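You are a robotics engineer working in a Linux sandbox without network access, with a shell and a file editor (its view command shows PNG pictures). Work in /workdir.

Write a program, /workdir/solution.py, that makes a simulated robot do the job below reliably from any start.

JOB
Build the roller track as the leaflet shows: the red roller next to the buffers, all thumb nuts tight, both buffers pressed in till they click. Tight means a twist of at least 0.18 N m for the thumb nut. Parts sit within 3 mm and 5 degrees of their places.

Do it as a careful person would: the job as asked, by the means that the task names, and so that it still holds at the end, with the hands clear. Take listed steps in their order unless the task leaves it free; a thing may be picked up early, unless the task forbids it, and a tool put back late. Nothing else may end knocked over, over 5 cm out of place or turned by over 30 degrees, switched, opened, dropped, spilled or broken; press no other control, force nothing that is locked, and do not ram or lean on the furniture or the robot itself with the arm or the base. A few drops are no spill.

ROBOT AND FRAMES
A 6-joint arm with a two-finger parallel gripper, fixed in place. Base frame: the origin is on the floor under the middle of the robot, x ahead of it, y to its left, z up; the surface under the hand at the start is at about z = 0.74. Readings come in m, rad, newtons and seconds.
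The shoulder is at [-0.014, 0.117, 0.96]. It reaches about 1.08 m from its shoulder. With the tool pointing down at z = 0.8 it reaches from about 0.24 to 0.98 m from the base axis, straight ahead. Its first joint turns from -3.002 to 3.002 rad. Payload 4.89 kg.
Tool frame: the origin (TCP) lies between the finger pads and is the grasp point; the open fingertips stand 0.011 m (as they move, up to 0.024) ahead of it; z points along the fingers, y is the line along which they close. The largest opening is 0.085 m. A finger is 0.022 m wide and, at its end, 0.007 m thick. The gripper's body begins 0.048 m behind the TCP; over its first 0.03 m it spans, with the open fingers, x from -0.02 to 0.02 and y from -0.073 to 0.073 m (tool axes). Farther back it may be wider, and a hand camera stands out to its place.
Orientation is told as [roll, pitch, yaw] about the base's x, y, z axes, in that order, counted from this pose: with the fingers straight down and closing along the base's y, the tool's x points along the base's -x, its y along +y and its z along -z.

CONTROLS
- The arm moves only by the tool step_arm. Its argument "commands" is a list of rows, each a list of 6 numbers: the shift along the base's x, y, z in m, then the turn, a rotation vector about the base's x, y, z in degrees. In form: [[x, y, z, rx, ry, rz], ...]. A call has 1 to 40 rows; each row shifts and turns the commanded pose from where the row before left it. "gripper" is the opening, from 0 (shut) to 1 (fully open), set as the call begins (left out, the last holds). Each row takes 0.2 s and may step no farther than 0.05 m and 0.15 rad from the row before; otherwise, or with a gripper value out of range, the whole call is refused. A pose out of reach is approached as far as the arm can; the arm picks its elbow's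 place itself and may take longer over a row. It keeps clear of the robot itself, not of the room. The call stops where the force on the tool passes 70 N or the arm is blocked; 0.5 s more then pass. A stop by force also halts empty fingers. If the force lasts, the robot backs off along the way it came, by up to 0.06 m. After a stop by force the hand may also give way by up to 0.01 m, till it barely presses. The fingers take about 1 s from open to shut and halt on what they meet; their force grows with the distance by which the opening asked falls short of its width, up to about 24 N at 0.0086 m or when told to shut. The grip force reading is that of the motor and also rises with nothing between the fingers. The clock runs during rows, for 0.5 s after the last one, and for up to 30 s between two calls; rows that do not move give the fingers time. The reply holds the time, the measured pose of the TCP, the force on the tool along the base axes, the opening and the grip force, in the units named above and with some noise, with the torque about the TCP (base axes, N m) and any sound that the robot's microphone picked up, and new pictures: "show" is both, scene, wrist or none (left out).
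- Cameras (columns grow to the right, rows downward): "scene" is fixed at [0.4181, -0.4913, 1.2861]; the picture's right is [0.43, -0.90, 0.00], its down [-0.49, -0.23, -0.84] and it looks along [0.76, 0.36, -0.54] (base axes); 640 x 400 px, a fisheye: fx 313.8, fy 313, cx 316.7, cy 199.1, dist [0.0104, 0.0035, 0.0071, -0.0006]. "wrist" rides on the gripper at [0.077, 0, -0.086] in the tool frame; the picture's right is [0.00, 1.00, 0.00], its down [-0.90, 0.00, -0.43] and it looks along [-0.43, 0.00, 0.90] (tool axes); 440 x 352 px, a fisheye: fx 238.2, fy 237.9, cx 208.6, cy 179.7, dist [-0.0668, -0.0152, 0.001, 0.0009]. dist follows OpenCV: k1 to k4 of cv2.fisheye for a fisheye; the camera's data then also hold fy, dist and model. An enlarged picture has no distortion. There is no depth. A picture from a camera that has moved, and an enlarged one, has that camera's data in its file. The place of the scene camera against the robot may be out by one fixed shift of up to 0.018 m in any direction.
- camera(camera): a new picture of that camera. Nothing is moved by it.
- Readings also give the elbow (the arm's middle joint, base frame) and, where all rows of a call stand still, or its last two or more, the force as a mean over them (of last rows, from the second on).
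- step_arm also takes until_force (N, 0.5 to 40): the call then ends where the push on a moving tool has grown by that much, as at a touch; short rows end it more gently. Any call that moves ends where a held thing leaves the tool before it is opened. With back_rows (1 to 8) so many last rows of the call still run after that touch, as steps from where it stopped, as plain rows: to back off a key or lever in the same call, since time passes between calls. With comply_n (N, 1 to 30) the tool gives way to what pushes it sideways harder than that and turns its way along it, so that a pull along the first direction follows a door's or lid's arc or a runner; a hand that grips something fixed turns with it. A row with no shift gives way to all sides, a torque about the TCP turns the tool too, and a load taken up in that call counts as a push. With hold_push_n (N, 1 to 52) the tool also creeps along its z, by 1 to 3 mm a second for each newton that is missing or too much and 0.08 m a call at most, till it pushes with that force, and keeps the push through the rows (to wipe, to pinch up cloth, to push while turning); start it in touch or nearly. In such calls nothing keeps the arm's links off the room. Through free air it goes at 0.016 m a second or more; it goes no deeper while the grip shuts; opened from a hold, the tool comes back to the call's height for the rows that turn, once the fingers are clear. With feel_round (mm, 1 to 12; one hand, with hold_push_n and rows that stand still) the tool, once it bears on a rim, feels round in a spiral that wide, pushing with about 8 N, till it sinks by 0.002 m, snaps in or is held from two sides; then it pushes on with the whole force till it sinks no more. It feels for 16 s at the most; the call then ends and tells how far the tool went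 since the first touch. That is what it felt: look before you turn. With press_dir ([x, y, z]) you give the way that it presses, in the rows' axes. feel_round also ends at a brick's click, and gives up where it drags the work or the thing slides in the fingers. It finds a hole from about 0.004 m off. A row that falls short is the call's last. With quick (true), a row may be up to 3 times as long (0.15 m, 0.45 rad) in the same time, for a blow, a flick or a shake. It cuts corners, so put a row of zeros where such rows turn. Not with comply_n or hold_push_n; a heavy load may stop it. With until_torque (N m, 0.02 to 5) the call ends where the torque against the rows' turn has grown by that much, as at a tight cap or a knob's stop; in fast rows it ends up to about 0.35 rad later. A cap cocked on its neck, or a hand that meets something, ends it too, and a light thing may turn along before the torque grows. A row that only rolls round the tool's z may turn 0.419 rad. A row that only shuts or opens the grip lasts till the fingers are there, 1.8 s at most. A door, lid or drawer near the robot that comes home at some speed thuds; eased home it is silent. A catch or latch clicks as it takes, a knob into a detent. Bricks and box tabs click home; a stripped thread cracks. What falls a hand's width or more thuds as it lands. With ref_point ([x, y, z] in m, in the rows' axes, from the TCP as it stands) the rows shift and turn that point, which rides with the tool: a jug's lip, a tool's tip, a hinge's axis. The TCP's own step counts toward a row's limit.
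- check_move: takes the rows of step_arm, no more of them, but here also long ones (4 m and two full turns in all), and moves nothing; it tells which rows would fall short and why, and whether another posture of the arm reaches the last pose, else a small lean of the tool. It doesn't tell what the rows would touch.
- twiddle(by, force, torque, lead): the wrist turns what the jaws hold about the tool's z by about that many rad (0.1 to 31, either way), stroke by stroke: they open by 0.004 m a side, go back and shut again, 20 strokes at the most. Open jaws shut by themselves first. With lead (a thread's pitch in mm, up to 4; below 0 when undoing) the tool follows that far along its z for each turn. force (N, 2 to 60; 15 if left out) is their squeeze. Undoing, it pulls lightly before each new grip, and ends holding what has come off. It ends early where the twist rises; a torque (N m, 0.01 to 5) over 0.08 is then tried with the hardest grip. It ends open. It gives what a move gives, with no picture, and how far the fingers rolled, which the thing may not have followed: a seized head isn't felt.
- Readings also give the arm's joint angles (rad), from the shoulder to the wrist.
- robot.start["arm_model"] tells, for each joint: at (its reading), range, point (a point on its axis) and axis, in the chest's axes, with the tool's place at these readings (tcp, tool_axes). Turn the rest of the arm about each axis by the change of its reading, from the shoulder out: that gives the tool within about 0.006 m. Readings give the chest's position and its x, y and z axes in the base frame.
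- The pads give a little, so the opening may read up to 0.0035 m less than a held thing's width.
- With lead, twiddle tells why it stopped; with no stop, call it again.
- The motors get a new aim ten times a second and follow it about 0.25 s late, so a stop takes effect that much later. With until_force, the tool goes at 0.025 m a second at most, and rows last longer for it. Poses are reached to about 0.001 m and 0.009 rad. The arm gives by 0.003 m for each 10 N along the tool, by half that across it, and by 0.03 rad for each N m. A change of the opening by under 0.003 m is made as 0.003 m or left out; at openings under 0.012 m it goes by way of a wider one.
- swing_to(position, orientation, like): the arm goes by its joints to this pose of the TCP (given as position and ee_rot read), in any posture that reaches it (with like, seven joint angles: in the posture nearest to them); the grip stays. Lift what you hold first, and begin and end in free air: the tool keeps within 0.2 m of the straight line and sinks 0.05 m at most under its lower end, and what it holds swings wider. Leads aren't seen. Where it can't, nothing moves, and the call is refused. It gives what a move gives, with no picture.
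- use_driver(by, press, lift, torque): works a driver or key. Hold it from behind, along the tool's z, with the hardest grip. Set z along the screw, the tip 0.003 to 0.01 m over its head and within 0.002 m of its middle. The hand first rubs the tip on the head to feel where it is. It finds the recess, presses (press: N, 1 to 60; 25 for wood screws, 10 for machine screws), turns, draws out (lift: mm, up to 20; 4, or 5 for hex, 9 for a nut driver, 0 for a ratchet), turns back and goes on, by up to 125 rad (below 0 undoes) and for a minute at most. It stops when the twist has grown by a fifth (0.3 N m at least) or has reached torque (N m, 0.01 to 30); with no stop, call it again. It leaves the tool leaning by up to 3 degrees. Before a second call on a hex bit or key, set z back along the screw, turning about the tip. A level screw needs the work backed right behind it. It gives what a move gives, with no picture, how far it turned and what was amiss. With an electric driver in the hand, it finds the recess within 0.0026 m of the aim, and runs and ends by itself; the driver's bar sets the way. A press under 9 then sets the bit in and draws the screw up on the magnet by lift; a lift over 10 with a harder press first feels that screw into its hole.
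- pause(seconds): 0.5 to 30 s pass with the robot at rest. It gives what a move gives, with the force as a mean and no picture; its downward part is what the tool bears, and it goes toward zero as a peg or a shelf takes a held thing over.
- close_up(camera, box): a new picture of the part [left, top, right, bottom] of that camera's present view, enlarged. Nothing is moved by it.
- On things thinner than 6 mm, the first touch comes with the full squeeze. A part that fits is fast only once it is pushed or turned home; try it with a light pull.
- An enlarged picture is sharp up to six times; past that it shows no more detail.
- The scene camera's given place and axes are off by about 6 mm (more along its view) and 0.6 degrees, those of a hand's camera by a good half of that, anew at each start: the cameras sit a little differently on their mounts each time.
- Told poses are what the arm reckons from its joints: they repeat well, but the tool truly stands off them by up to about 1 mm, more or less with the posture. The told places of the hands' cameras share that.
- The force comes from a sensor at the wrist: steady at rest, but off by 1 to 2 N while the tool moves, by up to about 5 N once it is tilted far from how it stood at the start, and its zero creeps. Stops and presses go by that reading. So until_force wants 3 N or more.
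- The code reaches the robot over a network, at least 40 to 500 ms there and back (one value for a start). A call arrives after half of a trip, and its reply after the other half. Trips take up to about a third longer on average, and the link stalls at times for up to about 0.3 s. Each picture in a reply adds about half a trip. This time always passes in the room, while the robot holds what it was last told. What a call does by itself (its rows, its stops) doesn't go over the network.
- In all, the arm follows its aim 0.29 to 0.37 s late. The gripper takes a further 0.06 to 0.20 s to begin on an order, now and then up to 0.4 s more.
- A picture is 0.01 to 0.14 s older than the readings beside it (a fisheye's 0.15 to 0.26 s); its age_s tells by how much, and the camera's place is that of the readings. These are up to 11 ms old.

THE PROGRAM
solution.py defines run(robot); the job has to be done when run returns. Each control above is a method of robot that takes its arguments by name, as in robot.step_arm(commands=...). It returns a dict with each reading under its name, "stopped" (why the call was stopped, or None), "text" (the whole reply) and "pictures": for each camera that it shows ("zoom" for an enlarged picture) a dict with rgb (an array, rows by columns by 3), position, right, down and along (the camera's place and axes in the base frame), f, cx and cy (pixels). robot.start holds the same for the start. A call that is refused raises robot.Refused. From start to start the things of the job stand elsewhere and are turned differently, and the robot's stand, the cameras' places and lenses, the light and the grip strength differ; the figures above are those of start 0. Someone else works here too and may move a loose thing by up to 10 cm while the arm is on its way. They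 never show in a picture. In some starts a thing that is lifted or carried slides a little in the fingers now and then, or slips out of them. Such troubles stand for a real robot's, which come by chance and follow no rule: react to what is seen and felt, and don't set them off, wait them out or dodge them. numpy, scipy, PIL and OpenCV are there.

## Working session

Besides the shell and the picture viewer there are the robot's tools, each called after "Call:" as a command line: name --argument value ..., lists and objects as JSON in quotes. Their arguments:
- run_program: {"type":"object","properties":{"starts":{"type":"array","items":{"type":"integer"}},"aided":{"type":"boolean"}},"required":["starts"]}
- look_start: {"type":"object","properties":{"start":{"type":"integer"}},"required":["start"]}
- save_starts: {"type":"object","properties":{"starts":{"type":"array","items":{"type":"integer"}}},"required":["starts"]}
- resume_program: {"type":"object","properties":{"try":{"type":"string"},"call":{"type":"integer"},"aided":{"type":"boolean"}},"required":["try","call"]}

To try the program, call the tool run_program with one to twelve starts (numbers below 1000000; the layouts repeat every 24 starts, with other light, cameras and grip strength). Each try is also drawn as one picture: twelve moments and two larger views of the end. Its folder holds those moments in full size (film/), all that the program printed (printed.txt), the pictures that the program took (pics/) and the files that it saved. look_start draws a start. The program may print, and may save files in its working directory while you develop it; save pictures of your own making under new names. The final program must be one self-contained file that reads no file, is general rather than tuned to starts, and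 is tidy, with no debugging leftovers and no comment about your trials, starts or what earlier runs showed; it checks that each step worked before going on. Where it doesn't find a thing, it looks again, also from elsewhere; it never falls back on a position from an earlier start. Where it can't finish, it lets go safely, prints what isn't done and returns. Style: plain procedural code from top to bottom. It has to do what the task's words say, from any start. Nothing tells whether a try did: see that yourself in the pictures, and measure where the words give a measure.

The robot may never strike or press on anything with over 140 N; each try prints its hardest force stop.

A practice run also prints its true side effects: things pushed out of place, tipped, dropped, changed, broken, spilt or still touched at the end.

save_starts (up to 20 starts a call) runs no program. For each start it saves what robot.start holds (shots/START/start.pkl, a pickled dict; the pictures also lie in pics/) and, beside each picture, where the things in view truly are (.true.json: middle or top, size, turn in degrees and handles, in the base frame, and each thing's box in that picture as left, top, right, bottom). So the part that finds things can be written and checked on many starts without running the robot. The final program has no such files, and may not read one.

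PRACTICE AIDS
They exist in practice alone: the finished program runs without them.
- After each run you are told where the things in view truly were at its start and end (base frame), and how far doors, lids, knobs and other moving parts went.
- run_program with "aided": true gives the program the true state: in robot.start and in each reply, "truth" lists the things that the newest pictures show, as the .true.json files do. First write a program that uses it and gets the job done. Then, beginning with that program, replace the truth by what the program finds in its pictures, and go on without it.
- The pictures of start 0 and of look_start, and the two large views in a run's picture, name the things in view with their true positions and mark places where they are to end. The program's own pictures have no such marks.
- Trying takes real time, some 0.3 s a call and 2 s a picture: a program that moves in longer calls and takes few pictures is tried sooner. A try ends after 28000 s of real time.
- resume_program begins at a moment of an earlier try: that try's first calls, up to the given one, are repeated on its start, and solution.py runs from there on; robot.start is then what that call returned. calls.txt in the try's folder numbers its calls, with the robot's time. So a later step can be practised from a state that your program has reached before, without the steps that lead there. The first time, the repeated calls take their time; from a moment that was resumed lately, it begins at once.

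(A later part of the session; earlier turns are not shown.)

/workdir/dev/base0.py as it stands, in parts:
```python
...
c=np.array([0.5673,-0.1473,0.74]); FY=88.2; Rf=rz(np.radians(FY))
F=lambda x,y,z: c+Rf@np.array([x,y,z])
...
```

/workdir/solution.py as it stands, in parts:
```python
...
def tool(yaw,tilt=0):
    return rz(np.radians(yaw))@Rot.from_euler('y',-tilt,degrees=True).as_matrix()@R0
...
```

```bash
cd /workdir && cat dev/vis.py && cat dev/geo2.py && cat truths.py && cat dev/show.py dev/mont.py
```

```text
import cv2
import numpy as np
from scipy.spatial.transform import Rotation

def pose(shift=(0, 0, 0), turn=(0, 0, 0)):
    m = np.eye(4)
    m[:3, :3] = Rotation.from_rotvec(turn).as_matrix() if np.ndim(turn) == 1 else turn
    m[:3, 3] = shift
    return m
def apply(m, points):
    return np.asarray(points) @ m[:3, :3].T + m[:3, 3]
inv = np.linalg.inv
def unit(v):
    return v / np.maximum(np.linalg.norm(v, axis=-1, keepdims=True), 1e-12)
def make_view(picture):
    u, _, vt = np.linalg.svd(np.column_stack([picture['right'], picture['down'], picture['along']]))
    return dict(told=pose(picture['position'], u @ vt), f=np.array([picture['f'], picture.get('fy', picture['f'])]),
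                c=np.array([picture['cx'], picture['cy']]), dist=picture.get('dist'), rgb=picture['rgb'].astype(np.float32))
def to_pixels(view, v):
    if view['dist'] is None:
        return view['c'] + view['f'] * v[..., :2] / np.maximum(v[..., 2:], 1e-4)
    r = np.maximum(np.hypot(v[..., 0], v[..., 1]), 1e-9)
    a = np.minimum(np.arctan2(r, v[..., 2]), 1.4)
    k = view['dist']; q=a*a
    return view['c'] + view['f'] * v[..., :2] * (a * (1 + q*(k[0] + q*(k[1] + q*(k[2] + q*k[3])))) / r)[..., None]
def sample(img,uv): return cv2.remap(img,uv[...,0].astype(np.float32),uv[...,1].astype(np.float32),cv2.INTER_LINEAR,borderMode=cv2.BORDER_REPLICATE)
def box(lo,hi): return np.array([[x,y,z] for x in (lo[0],hi[0]) for y in (lo[1],hi[1]) for z in (lo[2],hi[2])],float)
def silhouette(pieces,eye,step):
    """sample points, outward directions"""
    axis=unit(unit(np.vstack(pieces)-eye).mean(0)); side=unit(np.cross(axis,[0.3,0.5,0.1])); B=np.array([side,np.cross(axis,side),axis])
    cones=[];P=[];N=[];K=[]
    for k,V in enumerate(pieces):
        d=(V-eye)@B.T; h=cv2.convexHull((d[:,:2]/np.maximum(d[:,2:],1e-3)).astype(np.float32),returnPoints=False)[:,0]
        a=V[h]; b=np.roll(a,-1,0); n=unit(np.cross(a-eye,b-eye)); n*=-np.sign(n@(V.mean(0)-eye))[:,None]; cones.append(n)
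        ang=np.arccos(np.clip((unit(a-eye)*unit(b-eye)).sum(1),-1,1)); cum=np.r_[0,np.cumsum(ang)]; s=np.arange(step/2,cum[-1],step)
        i=np.searchsorted(cum,s)-1; t=(s-cum[i])/ang[i]
        P.append(a[i]+t[:,None]*(b-a)[i]); N.append(n[i]); K.append(np.full(len(s),k))
    P=np.vstack(P);N=np.vstack(N);K=np.concatenate(K); d=unit(P-eye); ok=np.ones(len(P),bool)
    for k,n in enumerate(cones): ok&=(K==k)|((d@n.T).max(1)>step*0.5)
    return P[ok],N[ok],K[ok]
FRAME=[box([-.175,.072,0],[.175,.09,.04]),box([-.175,-.09,0],[.175,-.072,.04]),box([.15,-.072,0],[.175,.072,.02]),box([-.175,-.072,0],[-.15,.072,.02])]
def blue(pr): return np.clip((pr[...,2]-pr[...,1])/(pr[...,2]+pr[...,1]+10)/0.08,0,1)
def green(pr): return np.clip(-((pr[...,2]-pr[...,1])/(pr[...,2]+pr[...,1]+10))/0.05,0,1)*(pr[...,1]>pr[...,0]*1.15)
def match(view,M,P,N,reach):
    v=apply(M,P); u=to_pixels(view,v); dist=np.linalg.norm(v,axis=1)
    T=unit(np.cross(N@M[:3,:3].T,v)); t=unit(to_pixels(view,v+1e-4*T)-u); n=np.stack([-t[:,1],t[:,0]],1)
    g=((to_pixels(view,v+1e-4*N@M[:3,:3].T)-u)*n).sum(1)/1e-4; n*=np.sign(g)[:,None]; g=abs(g)
    h,w=view['rgb'].shape[:2]; ok=(u>6).all(1)&(u<[w-7,h-7]).all(1); idx=np.nonzero(ok)[0]; u=u[ok]; n=n[ok]; g=g[ok]
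    r=max(2.5,reach*np.median(g)); s=np.arange(-r-3,r+3,0.5)
    pr=sample(view['rgb'],u[:,None]+s[None,:,None]*n[:,None])
    G=np.linalg.norm(pr[:,7:-5]-pr[:,5:-7],axis=2); gate=blue(pr[:,:-12])*green(pr[:,12:])
    k=np.clip((G*gate).argmax(1),1,G.shape[1]-2); i=np.arange(len(k))
    off=0.5*(G[i,k-1]-G[i,k+1])/np.minimum(G[i,k-1]-2*G[i,k]+G[i,k+1],-1e-6)
    good=((G*gate)[i,k]>4)&(abs(off)<1)
    return idx[good],(u+(s[k+6]+0.5*off)[:,None]*n)[good],n[good],g[good]
import sys; sys.path.insert(0,'dev')
from vis import *
import pickle
from scipy.optimize import least_squares
np.set_printoptions(precision=2,suppress=True,linewidth=200)
L=pickle.load(open('runs/007_start0/geo1.pkl','rb'))
V=[make_view(l[1]) for l in L]
def fit(views,x,free):
    x=x.copy()
    def mats(x): 
        F=pose([x[6],x[7],x[8]],[0,0,x[11]])@pose(turn=[x[9],x[10],0]); return [inv(v['told']@pose(x[:3],x[3:6]))@F for v in views]
    for reach in (0.006,0.003,0.0015,0.001):
        D=[]
        for v,M in zip(views,mats(x)):
            P,N,K=silhouette(FRAME,inv(M)[:3,3],2/v['f'][0]); i,e,n,g=match(v,M,P,N,reach); D.append((P[i],e,n,g))
        def res(y,split=False):
            x[free]=y; r=[((to_pixels(v,apply(M,P))-e)*n).sum(1)/g*1e3 for v,M,(P,e,n,g) in zip(views,mats(x),D)]
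            return r if split else np.concatenate(r)
        y=least_squares(res,x[free],loss='cauchy',f_scale=reach*250,x_scale=1e-3).x; r=res(y,1)
    return x,r
x=np.r_[0.0042,-0.0012,-0.0005,np.radians([-.2,-.07,.35]),0.5673,-0.1473,0.74,0,0,np.radians(88.2)]
def pr(x): return f'{x[:3]*1e3} {np.degrees(x[3:6])} {x[6:9]*1e3} {np.degrees(x[9:])}'
x,r=fit(V,x,[0,1,2,3,4,5,6,7,8,11]); print(pr(x)); print(np.array([np.median(abs(a)) for a in r]))
for l,v in zip(L,V):
    y,r=fit([v],x,[6,7,8,11]); print(l[0],(y-x)[6:9]*1e3,np.degrees(y-x)[11].round(3),len(r[0]),np.median(abs(r[0])).round(3),np.median(r[0]).round(3),Rotation.from_matrix(l[3]@np.diag([-1,1,-1])).as_euler('xyz')*1e3)
import collections
acc=collections.defaultdict(list); ims=[]
for j,v in enumerate(V):
    F=pose([x[6],x[7],x[8]],[0,0,x[11]]); M=inv(v['told']@pose(x[:3],x[3:6]))@F
    P,N,K=silhouette(FRAME,inv(M)[:3,3],2/v['f'][0]); i,e,n,g=match(v,M,P,N,0.001); P=P[i]
    r=-((to_pixels(v,apply(M,P))-e)*n).sum(1)/g*1e3
    for p,a in zip(P,r):
        key=tuple(int(round(q*1e3)) if any(abs(abs(q)-w)<1e-7 for w in ws) else None for q,ws in zip(p,([.15,.175],[.072,.09],[0,.02,.04]))); acc[key].append(a)
    if j in (0,8):
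        im=cv2.resize(v['rgb'][:,:,::-1].astype(np.uint8),None,fx=2.2,fy=2.2,interpolation=cv2.INTER_CUBIC)
        for a,b,c in zip(e,n,r): cv2.line(im,tuple(((a+.5)*2.2).astype(int)),tuple(((a+.5+b*c*10)*2.2).astype(int)),(0,255,255) if c>0 else (0,0,255))
        ims.append(im[:600])
for k in sorted(acc,key=str):
    if len(acc[k])>60: print(k,len(acc[k]),np.median(acc[k]).round(2),np.std(acc[k]).round(2))
cv2.imwrite('m.png',np.hstack(ims))
import json,sys
for s in range(24):
    T={}
    try:
        for c in('scene','wrist'):
            for t in json.load(open(f'shots/{s}/pics/000_{c}.true.json'))['things']:
                T[(t['name'],tuple(t['centre']))]=t
    except Exception as e: continue
    import pickle
    d=pickle.load(open(f'shots/{s}/start.pkl','rb'))
    print('==',s,d['position'],'scene',d['pictures']['scene']['position'],d['pictures']['scene']['along'],d['pictures']['scene']['f'],d['pictures']['wrist']['f'],d['chest position'], d['arm_model']['point'][1])
    for k in sorted(T):
        t=T[k]; print('  ',t['name'],t['centre'],t.get('size'),t.get('yaw'),t.get('tilt'))
import sys,pickle,cv2,numpy as np
L=pickle.load(open(sys.argv[1],'rb')); cols=int(sys.argv[2]); size=int(sys.argv[3]); idx=[int(a) for a in sys.argv[4:]] or range(len(L))
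ims=[]
for i in idx:
    im=np.ascontiguousarray(L[i][1]['rgb'][:,:,::-1]); s=size/max(im.shape[:2]); im=cv2.resize(im,None,fx=s,fy=s,interpolation=cv2.INTER_CUBIC if s>1 else cv2.INTER_AREA)
    cv2.putText(im,f'{i} {L[i][0]}',(3,14),0,0.5,(0,255,255),1); ims.append(im)
H=max(i.shape[0] for i in ims); W=max(i.shape[1] for i in ims)
rows=(len(ims)+cols-1)//cols; M=np.zeros((rows*H,cols*W,3),np.uint8)
for k,i in enumerate(ims): M[k//cols*H:k//cols*H+i.shape[0],k%cols*W:k%cols*W+i.shape[1]]=i
cv2.imwrite('m.png',M)
import sys,cv2,numpy as np
# usage: mont.py out cols size files...
out,cols,size=sys.argv[1],int(sys.argv[2]),int(sys.argv[3]); fs=sys.argv[4:]
ims=[]
for f in fs:
    im=cv2.imread(f); s=size/max(im.shape[:2]); im=cv2.resize(im,None,fx=s,fy=s,interpolation=cv2.INTER_CUBIC if s>1 else cv2.INTER_AREA)
    cv2.putText(im,f.split('/')[-1][:-4] if 'shots' not in f else f.split('/')[1],(3,14),0,0.5,(0,255,255),1); ims.append(im)
H=max(i.shape[0] for i in ims); W=max(i.shape[1] for i in ims)
rows=(len(ims)+cols-1)//cols; M=np.zeros((rows*H,cols*W,3),np.uint8)
for k,i in enumerate(ims): M[k//cols*H:k//cols*H+i.shape[0],k%cols*W:k%cols*W+i.shape[1]]=i
cv2.imwrite(out,M)
```

View /workdir/start0/pics/000_scene.png

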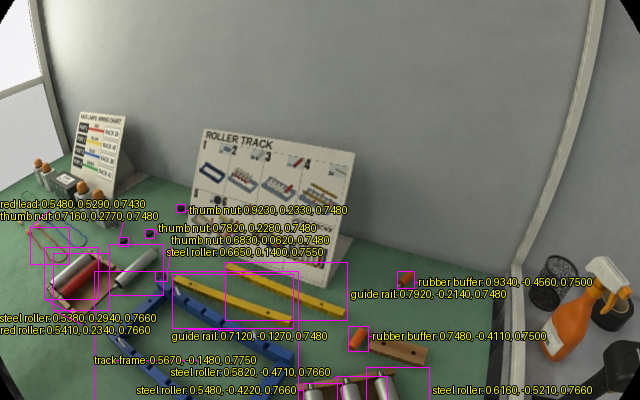

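```bash
cd /workdir && python dev/show.py runs/013_start0/survey.pkl 4 440 && python truths.py | head -30; cat shots/0/pics/000_wrist.true.json | head -c 2500
```

```text
{"time_s": 0.0, "things": [{"name": "track frame", "centre": [0.567, -0.148, 0.775], "size": [0.35, 0.18, 0.07], "yaw": 88.0, "tilt": 0, "foot_top_z": [0.74, 0.81], "box": [-28, 126, 53, 214]}, {"name": "steel roller", "centre": [0.538, 0.294, 0.766], "size": [0.03, 0.166, 0.03], "yaw": -87.0, "tilt": 0, "foot_top_z": [0.751, 0.781], "box": [120, 107, 150, 193]}, {"name": "steel roller", "centre": [0.665, 0.14, 0.755], "size": [0.03, 0.166, 0.03], "yaw": -88.0, "tilt": 108, "foot_top_z": [0.736, 0.774], "box": [70, 173, 97, 235]}, {"name": "steel roller", "centre": [0.548, -0.422, 0.766], "size": [0.03, 0.166, 0.03], "yaw": -55.0, "tilt": 0, "foot_top_z": [0.751, 0.781], "box": [-33, 151, -19, 187]}, {"name": "steel roller", "centre": [0.582, -0.471, 0.766], "size": [0.03, 0.166, 0.03], "yaw": -55.0, "tilt": 0, "foot_top_z": [0.751, 0.781], "box": [-33, 167, -23, 195]}, {"name": "steel roller", "centre": [0.616, -0.521, 0.766], "size": [0.03, 0.166, 0.03], "yaw": -55.0, "tilt": 0, "foot_top_z": [0.751, 0.781], "box": [-33, 180, -24, 203]}, {"name": "red roller", "centre": [0.541, 0.234, 0.766], "size": [0.03, 0.166, 0.03], "yaw": -87.0, "tilt": 0, "foot_top_z": [0.751, 0.781], "box": [91, 111, 123, 194]}, {"name": "guide rail", "centre": [0.712, -0.127, 0.748], "size": [0.3, 0.018, 0.016], "yaw": -84.0, "tilt": 0, "foot_top_z": [0.74, 0.756], "box": [-1, 203, 57, 228]}, {"name": "guide rail", "centre": [0.792, -0.214, 0.748], "size": [0.3, 0.018, 0.016], "yaw": -91.0, "tilt": 0, "foot_top_z": [0.74, 0.756], "box": [-4, 222, 47, 243]}, {"name": "thumb nut", "centre": [0.683, 0.062, 0.748], "size": [0.026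, 0.026, 0.016], "yaw": -62.0, "tilt": 0, "foot_top_z": [0.74, 0.756], "box": [57, 204, 67, 217]}, {"name": "thumb nut", "centre": [0.923, 0.233, 0.748], "size": [0.026, 0.026, 0.016], "yaw": -17.0, "tilt": 0, "foot_top_z": [0.74, 0.756], "box": [134, 279, 146, 287]}, {"name": "thumb nut", "centre": [0.782, 0.228, 0.748], "size": [0.026, 0.026, 0.016], "yaw": 23.0, "tilt": 0, "foot_top_z": [0.74, 0.756], "box": [124, 242, 133, 253]}, {"name": "thumb nut", "centre": [0.716, 0.277, 0.748], "size": [0.026, 0.026, 0.016], "yaw": 157.0, "tilt": 0, "foot_top_z": [0.74, 0.756], "box": [136, 221, 148, 232]}, {"name": "rubber buffer", "centre": [0.748, -0.411, 0.75], "size": [0.02, 0.02, 0.057], "yaw": 172.0, "tilt": 90, "foot_top_z": [0.74, 0.76], "box": [-15, 208, -8, 222]}, {"name": "rubber buffer", "centre": [0.934, -0.456, 0.75], "size": [0.02, 0.02, 0.057], "yaTraceback (most recent call last):
  File "/workdir/dev/show.py", line 5, in <module>
    im=np.ascontiguousarray(L[i][1]['rgb'][:,:,::-1]); s=size/max(im.shape[:2]); im=cv2.resize(im,None,fx=s,fy=s,interpolation=cv2.INTER_CUBIC if s>1 else cv2.INTER_AREA)
                            ~~~~~~~^^^^^^^
TypeError: tuple indices must be integers or slices, not str
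```

View /workdir/m.png

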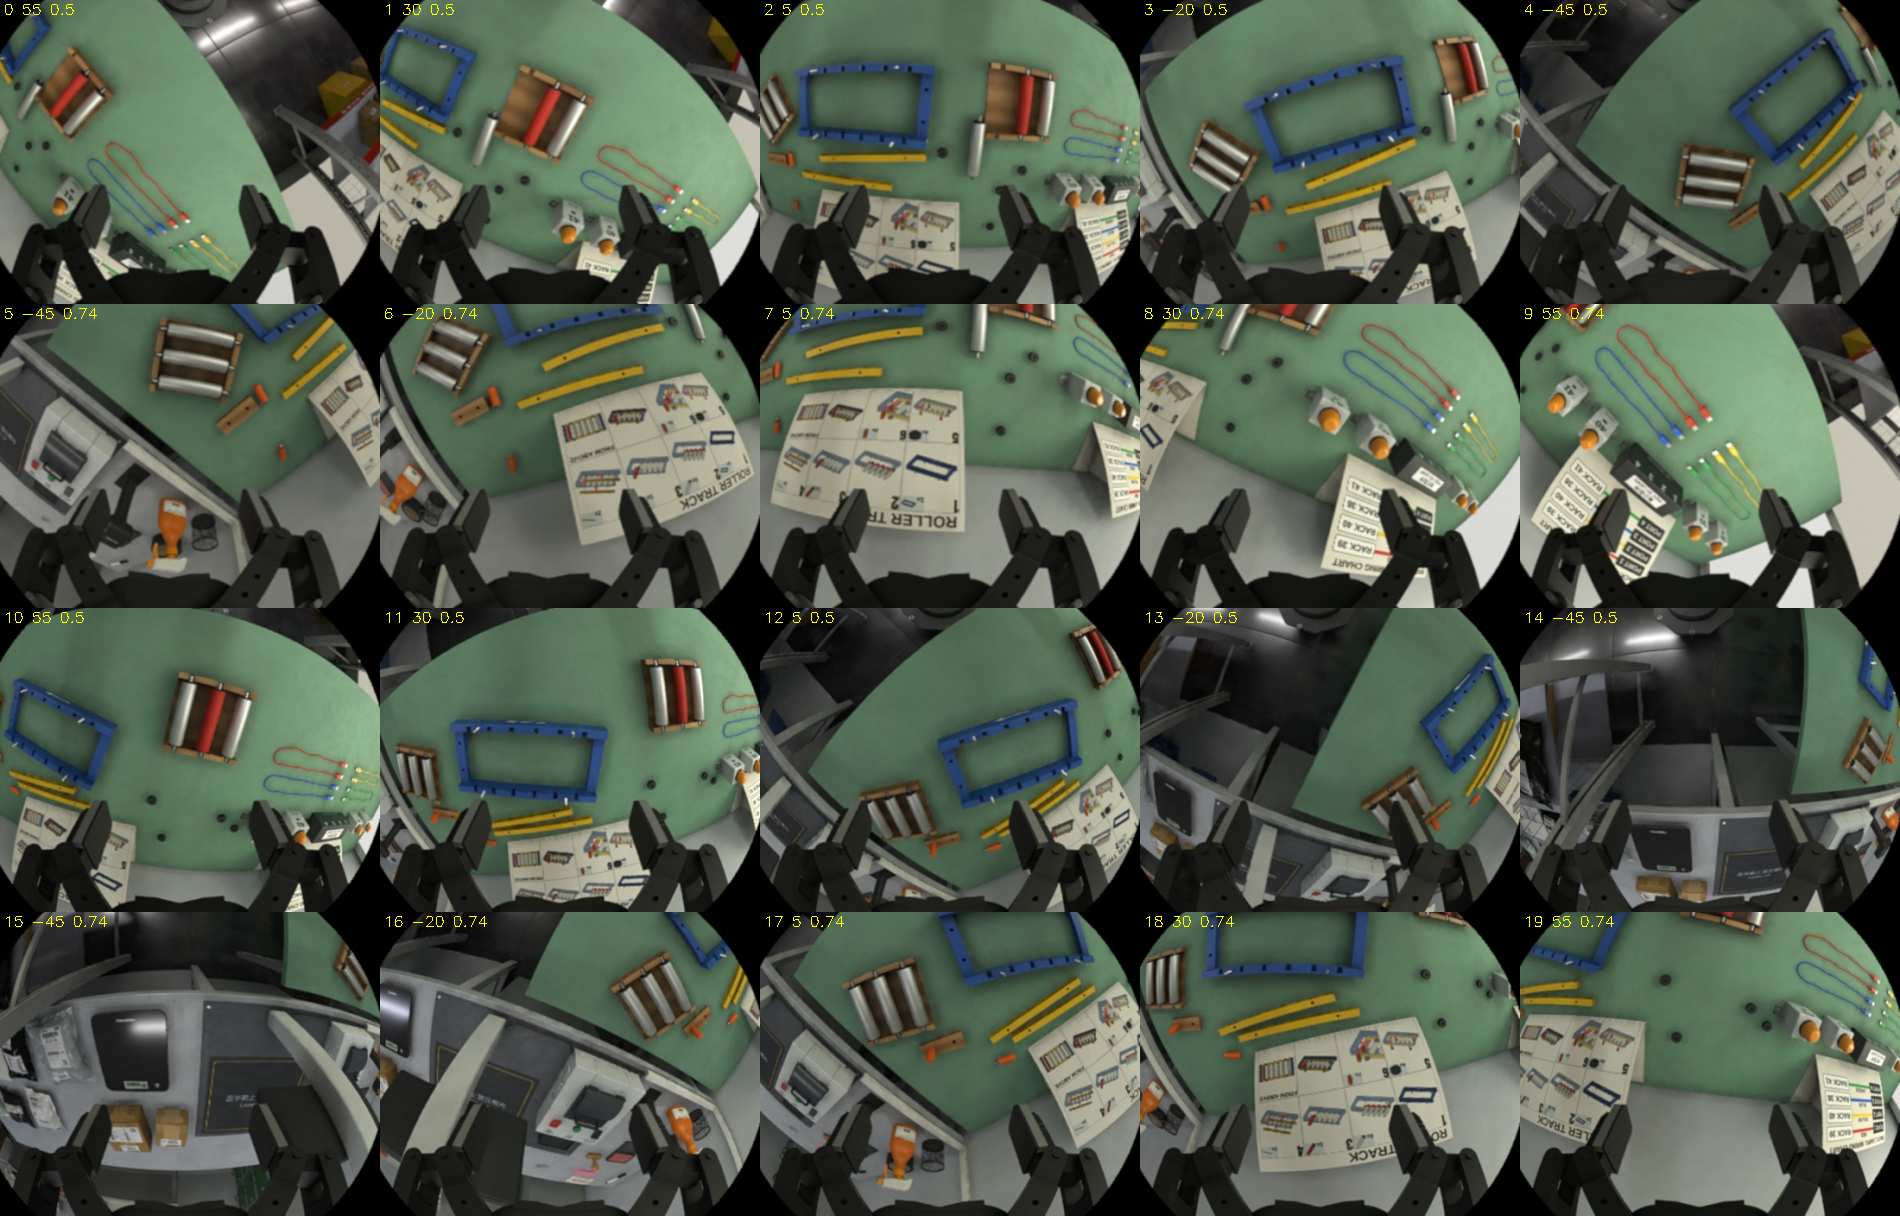

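```bash
cd /workdir && cat > dev/lay.py <<'E'
import json,pickle,numpy as np
for s in range(24):
    T={}
    for c in('scene','wrist'):
        for t in json.load(open(f'shots/{s}/pics/000_{c}.true.json'))['things']:
            T[(t['name'],tuple(t['centre']))]=t
    d=pickle.load(open(f'shots/{s}/start.pkl','rb'))
    o=f"{s}: tcp{np.round(d['position'],2)} "
    for k in sorted(T):
        t=T[k]; c=t['centre']; r=np.hypot(c[0]-0.06,c[1]); az=np.degrees(np.arctan2(c[1],c[0]-0.06))
        if 'frame' in k[0]: o+=f" F({r:.2f},{az:.0f};y{t['yaw']:.0f})"
        if 'nut' in k[0]: o+=f" n({r:.2f},{az:.0f})"
        if 'buffer' in k[0]: o+=f" b({r:.2f},{az:.0f};{'up' if t['tilt']<30 else int(t['yaw'])})"
        if 'rail' in k[0]: o+=f" r({r:.2f},{az:.0f};{t['yaw']:.0f})"
        if 'leaf' in k[0]: o+=f" L({r:.2f},{az:.0f})"
    print(o)
E
python dev/lay.py; python - <<'E'
import pickle
d=pickle.load(open('/workdir/shots/0/start.pkl','rb'))
print(d.keys()); print(d['arm_model']); print(d['text'])
E
```

```text
0: tcp[0.48 0.42 1.07]  r(0.66,-11;-84) r(0.76,-16;-91) b(0.80,-31;172) b(0.99,-28;-22) n(0.63,6) n(0.71,23) n(0.76,18) n(0.89,15) F(0.53,-16;y88)
1: tcp[ 0.57 -0.22  1.07]  r(0.78,-18;-90) r(0.80,-7;-88) b(0.98,-37;97) b(0.95,-32;-137) n(0.86,26) n(0.82,12) n(0.85,19) n(0.84,16) F(0.56,-21;y23)
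2: tcp[ 0.49 -0.01  1.01]  r(0.78,-23;-87) r(0.82,-19;-86) b(0.97,-27;23) b(1.06,-30;158) n(0.77,5) n(0.82,8) n(0.89,10) F(0.55,-21;y-113)
3: tcp[0.59 0.16 1.01]  r(0.84,26;-47) r(0.82,22;-45) b(0.91,4;up) b(0.95,15;116) n(0.86,66) n(0.81,63) n(0.74,49) n(0.88,51) F(0.63,22;y-64)
4: tcp[0.63 0.12 1.09]  r(0.85,-13;-86) r(0.92,-12;-87) b(1.02,-29;89) b(1.00,-22;66) n(0.73,-0) n(0.86,18) n(0.87,13) n(1.02,18) F(0.62,-15;y-179)
5: tcp[0.5 0.4 1.1]  r(0.73,-17;-89) r(0.78,-18;-90) b(0.77,-34;-83) b(0.89,-25;-148) n(0.65,36) n(0.71,13) n(0.79,21) F(0.49,-20;y141)
6: tcp[ 0.47 -0.18  1.04]  r(0.77,-22;-89) r(0.83,-16;-94) b(0.96,-38;-86) b(0.98,-30;-16) n(0.65,9) n(0.72,14) n(0.77,2) F(0.57,-27;y63)
7: tcp[0.55 0.32 1.09]  r(0.80,-23;-87) r(0.82,-14;-84) b(1.01,-33;-120) b(0.98,-29;-15) n(0.68,26) n(0.75,1) n(0.78,10) n(0.82,19) F(0.59,-25;y-58)
8: tcp[ 0.35 -0.44  1.03]  r(0.76,-16;-64) r(0.89,-19;-90) b(1.03,-31;43) b(1.03,-26;-97) n(0.65,29) n(0.78,6) n(0.81,-1) F(0.57,-31;y-85)
9: tcp[0.51 0.29 1.1 ]  r(0.79,-18;-91) r(0.83,-17;-90) b(0.94,-33;94) b(0.96,-28;124) n(0.67,4) n(0.76,18) n(0.84,21) n(0.89,13) F(0.57,-25;y-43)
10: tcp[ 0.51 -0.34  1.03]  r(0.82,-14;-86) r(0.87,-10;-90) b(0.77,-30;-161) b(0.97,-22;24) n(0.86,25) n(0.82,4) n(0.83,11) n(0.95,15) F(0.61,-3;y85)
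11: tcp[0.28 0.35 1.08]  r(0.80,26;-41) r(0.84,29;-44) b(0.97,22;60) b(1.06,17;109) n(0.71,68) n(0.85,65) n(0.85,56) n(0.75,46) F(0.54,25;y37)
12: tcp[0.41 0.29 1.  ]  r(0.75,-14;-89) r(0.83,-18;-89) b(0.83,-29;178) b(1.06,-29;107) n(0.77,26) n(0.71,12) n(0.76,21) n(0.76,2) F(0.54,-17;y46)
13: tcp[ 0.56 -0.25  1.01]  r(0.87,-14;-92) r(0.91,-13;-89) b(0.89,-27;99) b(1.04,-31;up) n(0.85,12) F(0.63,-11;y126)
14: tcp[0.54 0.15 1.1 ]  r(0.77,-16;-92) r(0.83,-16;-90) b(0.88,-37;up) b(0.96,-25;-122) n(0.69,32) n(0.75,19) n(0.79,11) n(0.86,16) F(0.59,-20;y-67)
15: tcp[ 0.39 -0.43  1.07]  r(0.76,-23;-91) r(0.81,-25;-90) b(1.02,-43;31) b(0.95,-31;-66) n(0.73,-3) n(0.75,11) n(0.87,17) F(0.54,-30;y33)
16: tcp[0.5  0.4  1.01]  r(0.73,-11;-87) r(0.83,-18;-88) b(1.04,-31;143) b(1.00,-24;-53) n(0.70,28) n(0.68,13) n(0.73,22) n(0.75,13) F(0.51,-10;y131)
17: tcp[0.56 0.04 1.  ]  r(0.64,-35;179) r(0.81,-18;-93) b(0.92,-42;up) b(0.87,-31;84) n(0.79,10) n(0.85,14) n(0.86,10) n(0.93,14) F(0.50,-14;y54)
18: tcp[ 0.39 -0.2   1.09]  r(0.73,-19;-86) r(0.81,-24;-91) b(0.98,-47;173) b(0.94,-35;53) n(0.68,5) n(0.70,-3) n(0.75,15) n(0.84,14) F(0.50,-28;y29)
19: tcp[0.39 0.27 1.03]  r(0.74,-26;98) r(0.78,-21;-89) b(0.89,-25;-70) b(0.96,-30;172) n(0.73,27) n(0.72,14) n(0.72,-3) n(0.80,15) F(0.57,-28;y-96)
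20: tcp[0.54 0.15 1.06]  r(0.84,-18;-90) r(0.89,-19;-90) b(1.07,-34;-124) b(1.00,-27;68) n(0.72,9) n(0.75,1) n(0.80,12) n(0.90,14) F(0.57,-19;y-21)
21: tcp[ 0.49 -0.34  1.01]  r(0.79,-22;-96) r(0.83,-19;-91) b(0.95,-39;up) b(1.01,-37;-19) n(0.63,6) n(0.78,19) n(0.77,8) n(0.84,17) F(0.54,-25;y-116)
22: tcp[0.39 0.2  1.05]  r(0.75,-16;79) r(0.81,-12;-92) b(0.93,-28;-115) b(1.04,-32;-115) n(0.71,-1) n(0.78,9) n(0.85,17) n(0.88,8) F(0.58,-25;y76)
23: tcp[0.41 0.21 1.06]  r(0.73,-19;-99) r(0.81,-18;-93) b(0.94,-32;-26) b(1.03,-37;117) n(0.77,19) n(0.78,14) n(0.76,4) n(0.88,16) F(0.61,-28;y-95)
dict_keys(['stopped', 'text', 'clock', 'position', 'ee_rot', 'contact_force', 'torque', 'grip_width', 'gripper_force', 'joint angles', 'elbow', 'chest position', 'chest axes', 'pictures', 'arm_model'])
{'at': [0.562, 0.22619, 0.0, 1.50273, 1.72857, 1.5708, 0.56147], 'range': [[-2.96706, 2.96706], [-1.65806, 1.95477], [0.0, 0.0], [0.03491, 2.86234], [-1.15192, 4.76475], [-2.96706, 2.96706], [-3.05433, 3.05433]], 'point': [[0.06, 0.0, 0.0], [-0.0135, 0.1168, 0.0], [-0.0135, 0.1168, 0.0], [0.1369, 0.0567, 0.4142], [0.4645, 0.263, 0.3524], [0.3969, 0.3705, 0.3524], [0.4814, 0.4237, 0.2524]], 'axis': [[0.0, 0.0, 1.0], [-0.5328, 0.8462, 0.0], [0.0, 0.0, 0.0], [-0.5328, 0.8462, 0.0], [0.5328, -0.8462, 0.0], [-0.8462, -0.5328, 0.0004], [-0.0003, -0.0002, -1.0]], 'slides': [False, False, False, False, False, False, False], 'tcp': [0.4814, 0.4237, 0.1103], 'tool_axes': [[-1.0, -0.0004, 0.0003], [-0.0004, 1.0, -0.0002], [-0.0003, -0.0002, -1.0]]}
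clock: 0.0
position: [0.4814, 0.4235, 1.0704]
ee_rot: [0.0, 0.0, 0.0]
contact_force: [0.0, 0.0, 0.0]
torque: [0.0, 0.0, 0.0]
grip_width: 0.0851
gripper_force: 0.0
joint angles: [0.562, 0.227, 0.0, 1.503, 1.728, 1.571, 0.562]
elbow: [0.137, 0.0571, 1.374]
chest position: [0.0, -0.0, 0.96]
chest axes: [[1.0, 0.0, 0.0], [0.0, 1.0, 0.0], [0.0, 0.0, 1.0]]
```

```bash
cd /workdir && ls runs/013_start0 runs/011_start0 runs/011_start0/pics | head -60; cat runs/013_start0/pics/*wrist.json | head -c 700; python - <<'E'
import pickle,numpy as np
for s in range(24):
    d=pickle.load(open(f'/workdir/shots/{s}/start.pkl','rb')); p=d['pictures']['wrist']; im=p['rgb'].astype(float)
    g=(im[...,1]>1.12*im[...,0])&(im[...,1]>1.05*im[...,2])&(im[...,1]>40)
    m=np.median(im[g],0); l=np.log(im[g]+1); 
    print(s,g.mean().round(2),m,(m/m[1]).round(2),np.std(l[:,0]-l[:,1]).round(3),np.std(l[:,2]-l[:,1]).round(3),p['f'],p['cx'],p['cy'],p['rgb'].shape,d['ee_rot'])
E
```

```text
runs/011_start0:
calls.txt
film
film.png
geo.pkl
pics
printed.txt
solution.py

runs/011_start0/pics:
121_wrist.json
121_wrist.png
124_zoom.json
124_zoom.png
128_zoom.json
128_zoom.png
131_scene.json
131_scene.png
133_zoom.json
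133_zoom.png
138_zoom.json
138_zoom.png
139_wrist.json
139_wrist.png
140_scene.json
140_scene.png
142_zoom.json
142_zoom.png
144_zoom.json
144_zoom.png
148_zoom.json
148_zoom.png
168_zoom.json
168_zoom.png

runs/013_start0:
calls.txt
film
film.png
pics
printed.txt
solution.py
survey.pkl
{"position": [0.4053, 0.4237, 1.1566], "right": [-0.0026, 1.0, 0.0006], "down": [0.9027, 0.0021, 0.4301], "along": [0.4301, 0.0016, -0.9027], "f": 238.2, "cx": 208.6, "cy": 179.7, "fy": 237.9, "dist": [-0.0668, -0.0152, 0.001, 0.0009], "model": "fisheye", "age_s": 0.165}{"position": [0.303, 0.3464, 1.1864], "right": [-0.8207, 0.5714, 0.0009], "down": [0.5153, 0.7394, 0.4331], "along": [0.2468, 0.3559, -0.9014], "f": 238.2, "cx": 208.6, "cy": 179.7, "fy": 237.9, "dist": [-0.0668, -0.0152, 0.001, 0.0009], "model": "fisheye", "age_s": 0.177}{"position": [0.427, 0.2112, 1.1863], "right": [-0.5059, 0.8625, -0.003], "down": [0.7772, 0.4574, 0.432], "along": [0.374, 0.2162, -0.9019], "f": 238.2, "c0 0.57 [119. 156. 119.] [0.76 1.   0.76] 0.033 0.029 238.2 208.6 179.7 (352, 440, 3) [0.0, 0.0, 0.0]
1 0.5 [67. 91. 75.] [0.74 1.   0.82] 0.038 0.034 238.2 208.6 179.7 (352, 440, 3) [-0.002, 0.0, 0.0]
2 0.55 [ 92. 120.  91.] [0.77 1.   0.76] 0.034 0.037 238.2 208.6 179.7 (352, 440, 3) [-0.001, -0.001, 0.0]
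3 0.5 [ 75. 100.  78.] [0.75 1.   0.78] 0.027 0.028 238.2 208.6 179.7 (352, 440, 3) [0.0, 0.0, 0.0]
4 0.54 [ 82. 116.  93.] [0.71 1.   0.8 ] 0.049 0.041 238.2 208.6 179.7 (352, 440, 3) [0.0, 0.0, 0.0]
5 0.57 [126. 168. 136.] [0.75 1.   0.81] 0.041 0.036 238.2 208.6 179.7 (352, 440, 3) [0.0, 0.0, 0.0]
6 0.47 [ 93. 122.  96.] [0.76 1.   0.79] 0.034 0.03 238.2 208.6 179.7 (352, 440, 3) [0.0, 0.002, 0.0]
7 0.57 [ 98. 130. 101.] [0.75 1.   0.78] 0.033 0.03 238.2 208.6 179.7 (352, 440, 3) [0.0, -0.002, 0.002]
8 0.31 [ 93. 125. 101.] [0.74 1.   0.81] 0.044 0.036 238.2 208.6 179.7 (352, 440, 3) [-0.002, 0.0, 0.0]
9 0.55 [113. 147. 111.] [0.77 1.   0.76] 0.034 0.033 238.2 208.6 179.7 (352, 440, 3) [0.0, -0.002, 0.003]
10 0.46 [72. 99. 82.] [0.73 1.   0.83] 0.038 0.027 238.2 208.6 179.7 (352, 440, 3) [0.0, 0.0, 0.0]
11 0.45 [108. 142. 109.] [0.76 1.   0.77] 0.033 0.032 238.2 208.6 179.7 (352, 440, 3) [0.0, 0.0, 0.0]
12 0.5 [109. 146. 116.] [0.75 1.   0.79] 0.038 0.032 238.2 208.6 179.7 (352, 440, 3) [0.0, -0.002, 0.002]
13 0.48 [ 85. 109.  85.] [0.78 1.   0.78] 0.027 0.025 238.2 208.6 179.7 (352, 440, 3) [0.002, -0.002, 0.002]
14 0.54 [ 78. 100.  75.] [0.78 1.   0.75] 0.03 0.031 238.2 208.6 179.7 (352, 440, 3) [0.0, 0.0, 0.0]
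15 0.43 [ 99. 132. 106.] [0.75 1.   0.8 ] 0.033 0.027 238.2 208.6 179.7 (352, 440, 3) [0.0, 0.0, 0.0]
16 0.6 [101. 133. 105.] [0.76 1.   0.79] 0.035 0.032 238.2 208.6 179.7 (352, 440, 3) [0.0, 0.002, 0.0]
17 0.59 [ 81. 114.  93.] [0.71 1.   0.82] 0.043 0.037 238.2 208.6 179.7 (352, 440, 3) [0.0, -0.002, 0.0]
18 0.44 [ 84. 112.  87.] [0.75 1.   0.78] 0.038 0.036 238.2 208.6 179.7 (352, 440, 3) [-0.002, 0.004, 0.002]
19 0.54 [121. 161. 129.] [0.75 1.   0.8 ] 0.036 0.031 238.2 208.6 179.7 (352, 440, 3) [0.002, 0.0, 0.0]
20 0.52 [ 89. 117.  90.] [0.76 1.   0.77] 0.033 0.032 238.2 208.6 179.7 (352, 440, 3) [0.003, 0.002, 0.002]
21 0.52 [ 81. 111.  86.] [0.73 1.   0.77] 0.04 0.037 238.2 208.6 179.7 (352, 440, 3) [0.0, 0.0, 0.0]
22 0.48 [ 89. 121.  95.] [0.74 1.   0.79] 0.042 0.036 238.2 208.6 179.7 (352, 440, 3) [0.0, 0.0, 0.0]
23 0.51 [116. 154. 123.] [0.75 1.   0.8 ] 0.034 0.028 238.2 208.6 179.7 (352, 440, 3) [0.0, 0.0, 0.0]
```

```bash
mkdir -p /workdir/src && cd /workdir && cat > src/a_core.py <<'E'
"""Builds the roller track: steel rollers, red roller, guide rails, thumb nuts, buffers.

Everything is found with the wrist camera. Poses are 4 x 4 matrices in the base frame, lengths are in metres.
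"""
from types import SimpleNamespace

import cv2
import numpy as np
from scipy.optimize import least_squares
from scipy.spatial.transform import Rotation

# The arm and the hand.
FINGERS_DOWN = np.diag([-1.0, 1.0, -1.0])
ARM_LENGTH, WRIST_SIDE, WRIST_STEP, HAND_LENGTH = 0.816, 0.134, 0.1, 0.242
ROLL_LIMIT = 2.95
FULL_OPENING = 0.085
STILL = [0.0] * 6

# The map of the bench.
CELL = 0.0025
MAP_CORNER = np.array([-0.15, -1.15])
MAP_SHAPE = (580, 920)
MAT_COLOUR = np.array([0.75, 1.0, 0.79])


# ---------------------------------------------------------------- geometry

def pose(shift=(0, 0, 0), turn=(0, 0, 0)):
    """A pose from a position and a rotation vector or matrix."""
    m = np.eye(4)
    m[:3, :3] = Rotation.from_rotvec(turn).as_matrix() if np.ndim(turn) == 1 else turn
    m[:3, 3] = shift
    return m


def inverse(m):
    return np.linalg.inv(m)


def apply(m, points):
    return np.asarray(points) @ m[:3, :3].T + m[:3, 3]


def unit(v):
    return v / np.maximum(np.linalg.norm(v, axis=-1, keepdims=True), 1e-12)


def about(axis, angle):
    """A turn about the x, y or z axis."""
    return pose(turn=angle * np.eye(3)['xyz'.index(axis)])


def raised(m, height):
    return pose((0, 0, height)) @ m


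def hand_pose(position, yaw, tilt=0.0):
    """The tool with its fingers down, then tilted towards the direction yaw; the camera is on the side behind."""
    return pose(position) @ about('z', yaw) @ about('y', -tilt) @ pose(turn=FINGERS_DOWN)


def polar(job, point):
    """Bearing and distance of a point from the arm's first axis."""
    x, y = point[:2] - job.shoulder[:2]
    return np.arctan2(y, x), np.hypot(x, y)


def from_polar(job, bearing, radius, z):
    return np.array([job.shoulder[0] + radius * np.cos(bearing), job.shoulder[1] + radius * np.sin(bearing), z])


def posture(job, tool):
    """The arm at a tool pose: its pan and wrist angles, the forearm's end, and how much reach is left."""
    centre = apply(tool, [0, 0, -HAND_LENGTH])
    bearing, radius = polar(job, centre)
    pan = bearing - np.arcsin(min(WRIST_SIDE / radius, 1.0))
    wrist = Rotation.from_matrix(about('z', -pan)[:3, :3] @ tool[:3, :3] @ FINGERS_DOWN).as_euler('YXZ')
    forearm_end = apply(pose(centre) @ about('z', pan) @ about('y', wrist[0]), [-WRIST_STEP, -WRIST_SIDE, 0])
    span = np.linalg.norm(forearm_end - job.shoulder)
    spare = min(ARM_LENGTH - span, span - 0.2, ROLL_LIMIT - abs(wrist[2]), 1.25 - abs(wrist[1]))
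    return SimpleNamespace(angles=np.r_[pan, wrist], forearm_end=forearm_end, spare=spare)


def sweep(job, first, last):
    """Tool poses from first to last, round the arm's first axis, with the wrist turning within its limits."""
    ends = [np.r_[polar(job, m[:3, 3]), m[2, 3], posture(job, m).angles] for m in (first, last)]
    change = np.abs(ends[1] - ends[0])
    count = int(max(np.linalg.norm(last[:3, 3] - first[:3, 3]) / 0.04, change[3:].sum() / 0.14)) + 1
    poses = []
    for bearing, radius, z, pan, *wrist in np.linspace(*ends, count + 1)[1:]:
        turn = about('z', pan)[:3, :3] @ Rotation.from_euler('YXZ', wrist).as_matrix() @ FINGERS_DOWN
        poses.append(pose(from_polar(job, bearing, radius, z), turn))
    return poses


# ---------------------------------------------------------------- moving

def note(job, reply):
    """Keeps the readings of a reply."""
    job.tool = pose(reply['position'], Rotation.from_euler('xyz', reply['ee_rot']).as_matrix() @ FINGERS_DOWN)
    job.width = reply['grip_width']
    return reply


def move(job, poses, step=0.045, **options):
    """Takes the tool through the poses. Returns why it was stopped, or None."""
    rows, aim = [], job.tool
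    for target in poses:
        shift = target[:3, 3] - aim[:3, 3]
        turn = Rotation.from_matrix(target[:3, :3] @ aim[:3, :3].T).as_rotvec()
        count = int(max(np.linalg.norm(shift) / step, np.linalg.norm(turn) / 0.145)) + 1
        rows += np.diff(np.round(np.linspace(0, np.r_[shift, np.degrees(turn)], count + 1), 4), axis=0).tolist()
        aim = target
    rows.append(STILL)
    for first in range(0, len(rows), 40):
        reply = note(job, job.robot.step_arm(commands=np.round(rows[first:first + 40], 4).tolist(), **options))
        if reply['stopped']:
            return reply['stopped']
    return None


def set_opening(job, width):
    note(job, job.robot.step_arm(commands=[STILL], gripper=float(np.clip(width / FULL_OPENING, 0, 1))))


# ---------------------------------------------------------------- pictures

def make_view(job, picture):
    """A picture with its camera's data, the colours scaled so that the mat looks alike in any light."""
    u, _, vt = np.linalg.svd(np.column_stack([picture['right'], picture['down'], picture['along']]))
    rgb = picture['rgb'].astype(np.float32)
    if job.gain is None:
        green = (rgb[..., 1] > 1.15 * rgb[..., 0]) & (rgb[..., 1] > 1.08 * rgb[..., 2]) & (rgb[..., 1] > 40)
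        job.gain = (MAT_COLOUR / np.median(rgb[green], axis=0)).astype(np.float32)
    return SimpleNamespace(told=pose(picture['position'], u @ vt), tool=job.tool, rgb=rgb * job.gain,
                           focal=np.array([picture['f'], picture.get('fy', picture['f'])]),
                           centre=np.array([picture['cx'], picture['cy']]), dist=picture.get('dist'))


def to_pixels(view, points):
    """Where points given in the camera's axes fall in the picture."""
    if view.dist is None:
        return view.centre + view.focal * points[..., :2] / np.maximum(points[..., 2:], 1e-4)
    radius = np.maximum(np.hypot(points[..., 0], points[..., 1]), 1e-9)
    angle = np.minimum(np.arctan2(radius, points[..., 2]), 1.4)
    bent = angle * np.polyval([*view.dist[::-1], 1], angle ** 2)
    return view.centre + view.focal * points[..., :2] * (bent / radius)[..., None]


def project(job, view, points):
    return to_pixels(view, apply(inverse(view.told @ job.mount), points))


def sample(image, pixels):
    pixels = pixels.astype(np.float32)
    return cv2.remap(image, pixels[..., 0], pixels[..., 1], cv2.INTER_LINEAR, borderMode=cv2.BORDER_CONSTANT)


def snap(job):
    return make_view(job, job.robot.camera(camera='wrist')['pictures']['wrist'])


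def map_points(z):
    i, j = np.indices(MAP_SHAPE)
    return np.dstack([MAP_CORNER[0] + CELL * i, MAP_CORNER[1] + CELL * j, np.full(MAP_SHAPE, z)])


def to_cells(points):
    return np.clip(np.rint((points[..., :2] - MAP_CORNER) / CELL).astype(int), 0, np.array(MAP_SHAPE) - 1)
E
cat > dev/x_survey.py <<'E'

import pickle
def is_mat(rgb):
    l=np.log(rgb+0.01); return (abs(l[...,0]-l[...,1]+0.29)<0.1)&(abs(l[...,2]-l[...,1]+0.24)<0.1)&(rgb[...,1]>0.4)
def run(robot):
    job=SimpleNamespace(robot=robot,gain=None,mount=np.eye(4),table=0.74,shoulder=np.array(robot.start['chest position'])+robot.start['arm_model']['point'][0])
    note(job,robot.start); T={}
    def keep(r):
        for t in r.get('truth',[]): T[(t['name'],tuple(t['centre']))]=t
    keep(robot.start)
    view=make_view(job,robot.start['pictures']['wrist']); views=[view]
    todo=[hand_pose(from_polar(job,b,r,job.table+h),b,t) for r,h,t in((0.5,0.36,0),(0.76,0.37,0.17)) for b in np.radians(np.arange(-100,101,20))]
    mat=np.zeros(MAP_SHAPE,np.uint8); P=map_points(job.table)
    while True:
        mat|=cv2.erode((sample(is_mat(view.rgb).astype(np.float32),project(job,view,P))>0.5).astype(np.uint8),np.ones((9,9)))
        hull=cv2.convexHull(P[mat>0][:,:2].astype(np.float32))
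        ok=[i for i,m in enumerate(todo) if cv2.pointPolygonTest(hull,tuple(m[:2,3]),True)>0.12]
        if not ok: break
        m=todo.pop(min(ok,key=lambda i:np.linalg.norm(todo[i][:3,3]-job.tool[:3,3])))
        s=move(job,sweep(job,raised(job.tool,0),m)); r=note(job,robot.step_arm(commands=[STILL]))
        view=snap(job); views.append(view); keep(robot.step_arm(commands=[STILL]))
        if s or len(views)==4: print(s,r['joint angles'],posture(job,job.tool).angles.round(3),(job.tool-m)[:3,3].round(4))
    print(len(views),[tuple(np.round([np.degrees(polar(job,v.tool[:3,3])[0])]).astype(int).tolist()) [0] for v in views])
    for v in views: v.rgb=np.rint(v.rgb/job.gain).astype(np.uint8)
    pickle.dump(([vars(v) for v in views],job.gain,list(T.values())),open('survey.pkl','wb'))
E
cat src/a_core.py dev/x_survey.py > solution.py
```

```text
(no output)
```

Call:
run_program --starts '[0,3]' --aided true

```text
start 0: the program ran to its end; ended at 67 s after 44 calls; force stops 0; side effects: none; picture: runs/014_start0/film.png
truly, at the start (base frame, m): track frame middle [0.567, -0.148, 0.775], turned 88.0 degrees; steel roller middle [0.538, 0.294, 0.766], turned -87.0 degrees; steel roller middle [0.665, 0.14, 0.755], turned -88.0 degrees; steel roller middle [0.548, -0.422, 0.766], turned -55.0 degrees; steel roller middle [0.582, -0.471, 0.766], turned -55.0 degrees; steel roller middle [0.616, -0.521, 0.766], turned -55.0 degrees; red roller middle [0.541, 0.234, 0.766], turned -87.0 degrees; guide rail middle [0.712, -0.127, 0.748], turned -84.0 degrees; guide rail middle [0.792, -0.214, 0.748], turned -91.0 degrees; thumb nut middle [0.683, 0.062, 0.748], turned -62.0 degrees; thumb nut middle [0.923, 0.233, 0.748], turned -17.0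 degrees; thumb nut middle [0.782, 0.228, 0.748], turned 23.0 degrees; thumb nut middle [0.716, 0.277, 0.748], turned 157.0 degrees; rubber buffer middle [0.748, -0.411, 0.75], turned 172.0 degrees; rubber buffer middle [0.934, -0.456, 0.75], turned -22.0 degrees; red lead middle [0.548, 0.529, 0.743]
truly, at the end (base frame, m): track frame middle [0.567, -0.148, 0.775], turned 88.0 degrees; steel roller middle [0.538, 0.294, 0.766], turned -87.0 degrees; steel roller middle [0.665, 0.14, 0.755], turned -88.0 degrees; steel roller middle [0.548, -0.422, 0.766], turned -55.0 degrees; steel roller middle [0.582, -0.471, 0.766], turned -55.0 degrees; steel roller middle [0.616, -0.521, 0.766], turned -55.0 degrees; red roller middle [0.541, 0.234, 0.766], turned -87.0 degrees; guide rail middle [0.712, -0.127, 0.748], turned -84.0 degrees; guide rail middle [0.792, -0.214, 0.748], turned -91.0 degrees; thumb nut middle [0.683, 0.062, 0.748], turned -62.0 degrees; thumb nut middle [0.923, 0.233, 0.748], turned -17.0 degrees; thumb nut middle [0.782, 0.228, 0.748], turned 23.0 degrees; thumb nut middle [0.716, 0.277, 0.748], turned 157.0 degrees; rubber buffer middle [0.748, -0.411, 0.75], turned 172.0 degrees; rubber buffer middle [0.934, -0.456, 0.75], turned -22.0 degrees; red plug middle [0.527, 0.691, 0.747], turned 0.0 degrees
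None [-0.271, -0.017, 0.0, 1.698, 1.679, 1.573, -0.269] [-0.271  0.002 -0.001  0.269] [-0.0003 -0.0003  0.    ]
12 [45, 40, 20, 0, -20, -40, -40, -20, 0, 20, 40, 60]

start 3: the program ran to its end; ended at 39 s after 36 calls; force stops 0; side effects: none; picture: runs/014_start3/film.png
truly, at the start (base frame, m): track frame middle [0.638, 0.238, 0.775], turned -64.0 degrees; steel roller middle [0.269, 0.509, 0.766], turned -48.0 degrees; steel roller middle [0.348, 0.419, 0.766], turned -48.0 degrees; steel roller middle [0.83, 0.01, 0.766], turned -70.0 degrees; steel roller middle [0.85, -0.047, 0.766], turned -70.0 degrees; steel roller middle [0.871, -0.103, 0.766], turned -70.0 degrees; red roller middle [0.308, 0.464, 0.766], turned -48.0 degrees; guide rail middle [0.821, 0.306, 0.748], turned -45.0 degrees; guide rail middle [0.817, 0.368, 0.748], turned -47.0 degrees; thumb nut middle [0.542, 0.559, 0.748], turned -140.0 degrees; thumb nut middle [0.61, 0.686, 0.748], turned 149.0 degrees; thumb nut middle [0.425, 0.722, 0.748], turned -6.0 degrees; thumb nut middle [0.413, 0.784, 0.748], turned -71.0 degrees; rubber buffer middle [0.981, 0.252, 0.75], turned 116.0 degrees; rubber buffer middle [0.967, 0.056, 0.772], turned 27.0 degrees; roller cradle middle [0.85, -0.047, 0.755], turned -70.0 degrees
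truly, at the end (base frame, m): track frame middle [0.638, 0.238, 0.775], turned -64.0 degrees; steel roller middle [0.269, 0.509, 0.766], turned -48.0 degrees; steel roller middle [0.348, 0.419, 0.766], turned -48.0 degrees; steel roller middle [0.83, 0.01, 0.766], turned -70.0 degrees; steel roller middle [0.85, -0.047, 0.766], turned -70.0 degrees; steel roller middle [0.871, -0.103, 0.766], turned -70.0 degrees; red roller middle [0.308, 0.464, 0.766], turned -48.0 degrees; guide rail middle [0.821, 0.306, 0.748], turned -45.0 degrees; guide rail middle [0.817, 0.368, 0.748], turned -47.0 degrees; thumb nut middle [0.542, 0.559, 0.748], turned -140.0 degrees; thumb nut middle [0.61, 0.686, 0.748], turned 149.0 degrees; thumb nut middle [0.425, 0.722, 0.748], turned -6.0 degrees; thumb nut middle [0.413, 0.784, 0.748], turned -71.0 degrees; rubber buffer middle [0.981, 0.252, 0.75], turned 116.0 degrees; rubber buffer middle [0.967, 0.056, 0.772], turned 27.0 degrees; roller cradle middle [0.85, -0.047, 0.755], turned -70.0 degrees
None [0.778, -0.017, 0.0, 1.696, 1.681, 1.574, -0.271] [ 0.778 -0.    -0.004  0.269] [0.0003 0.0006 0.0002]
10 [17, 20, 40, 60, 80, 80, 60, 40, 20, 0]
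```

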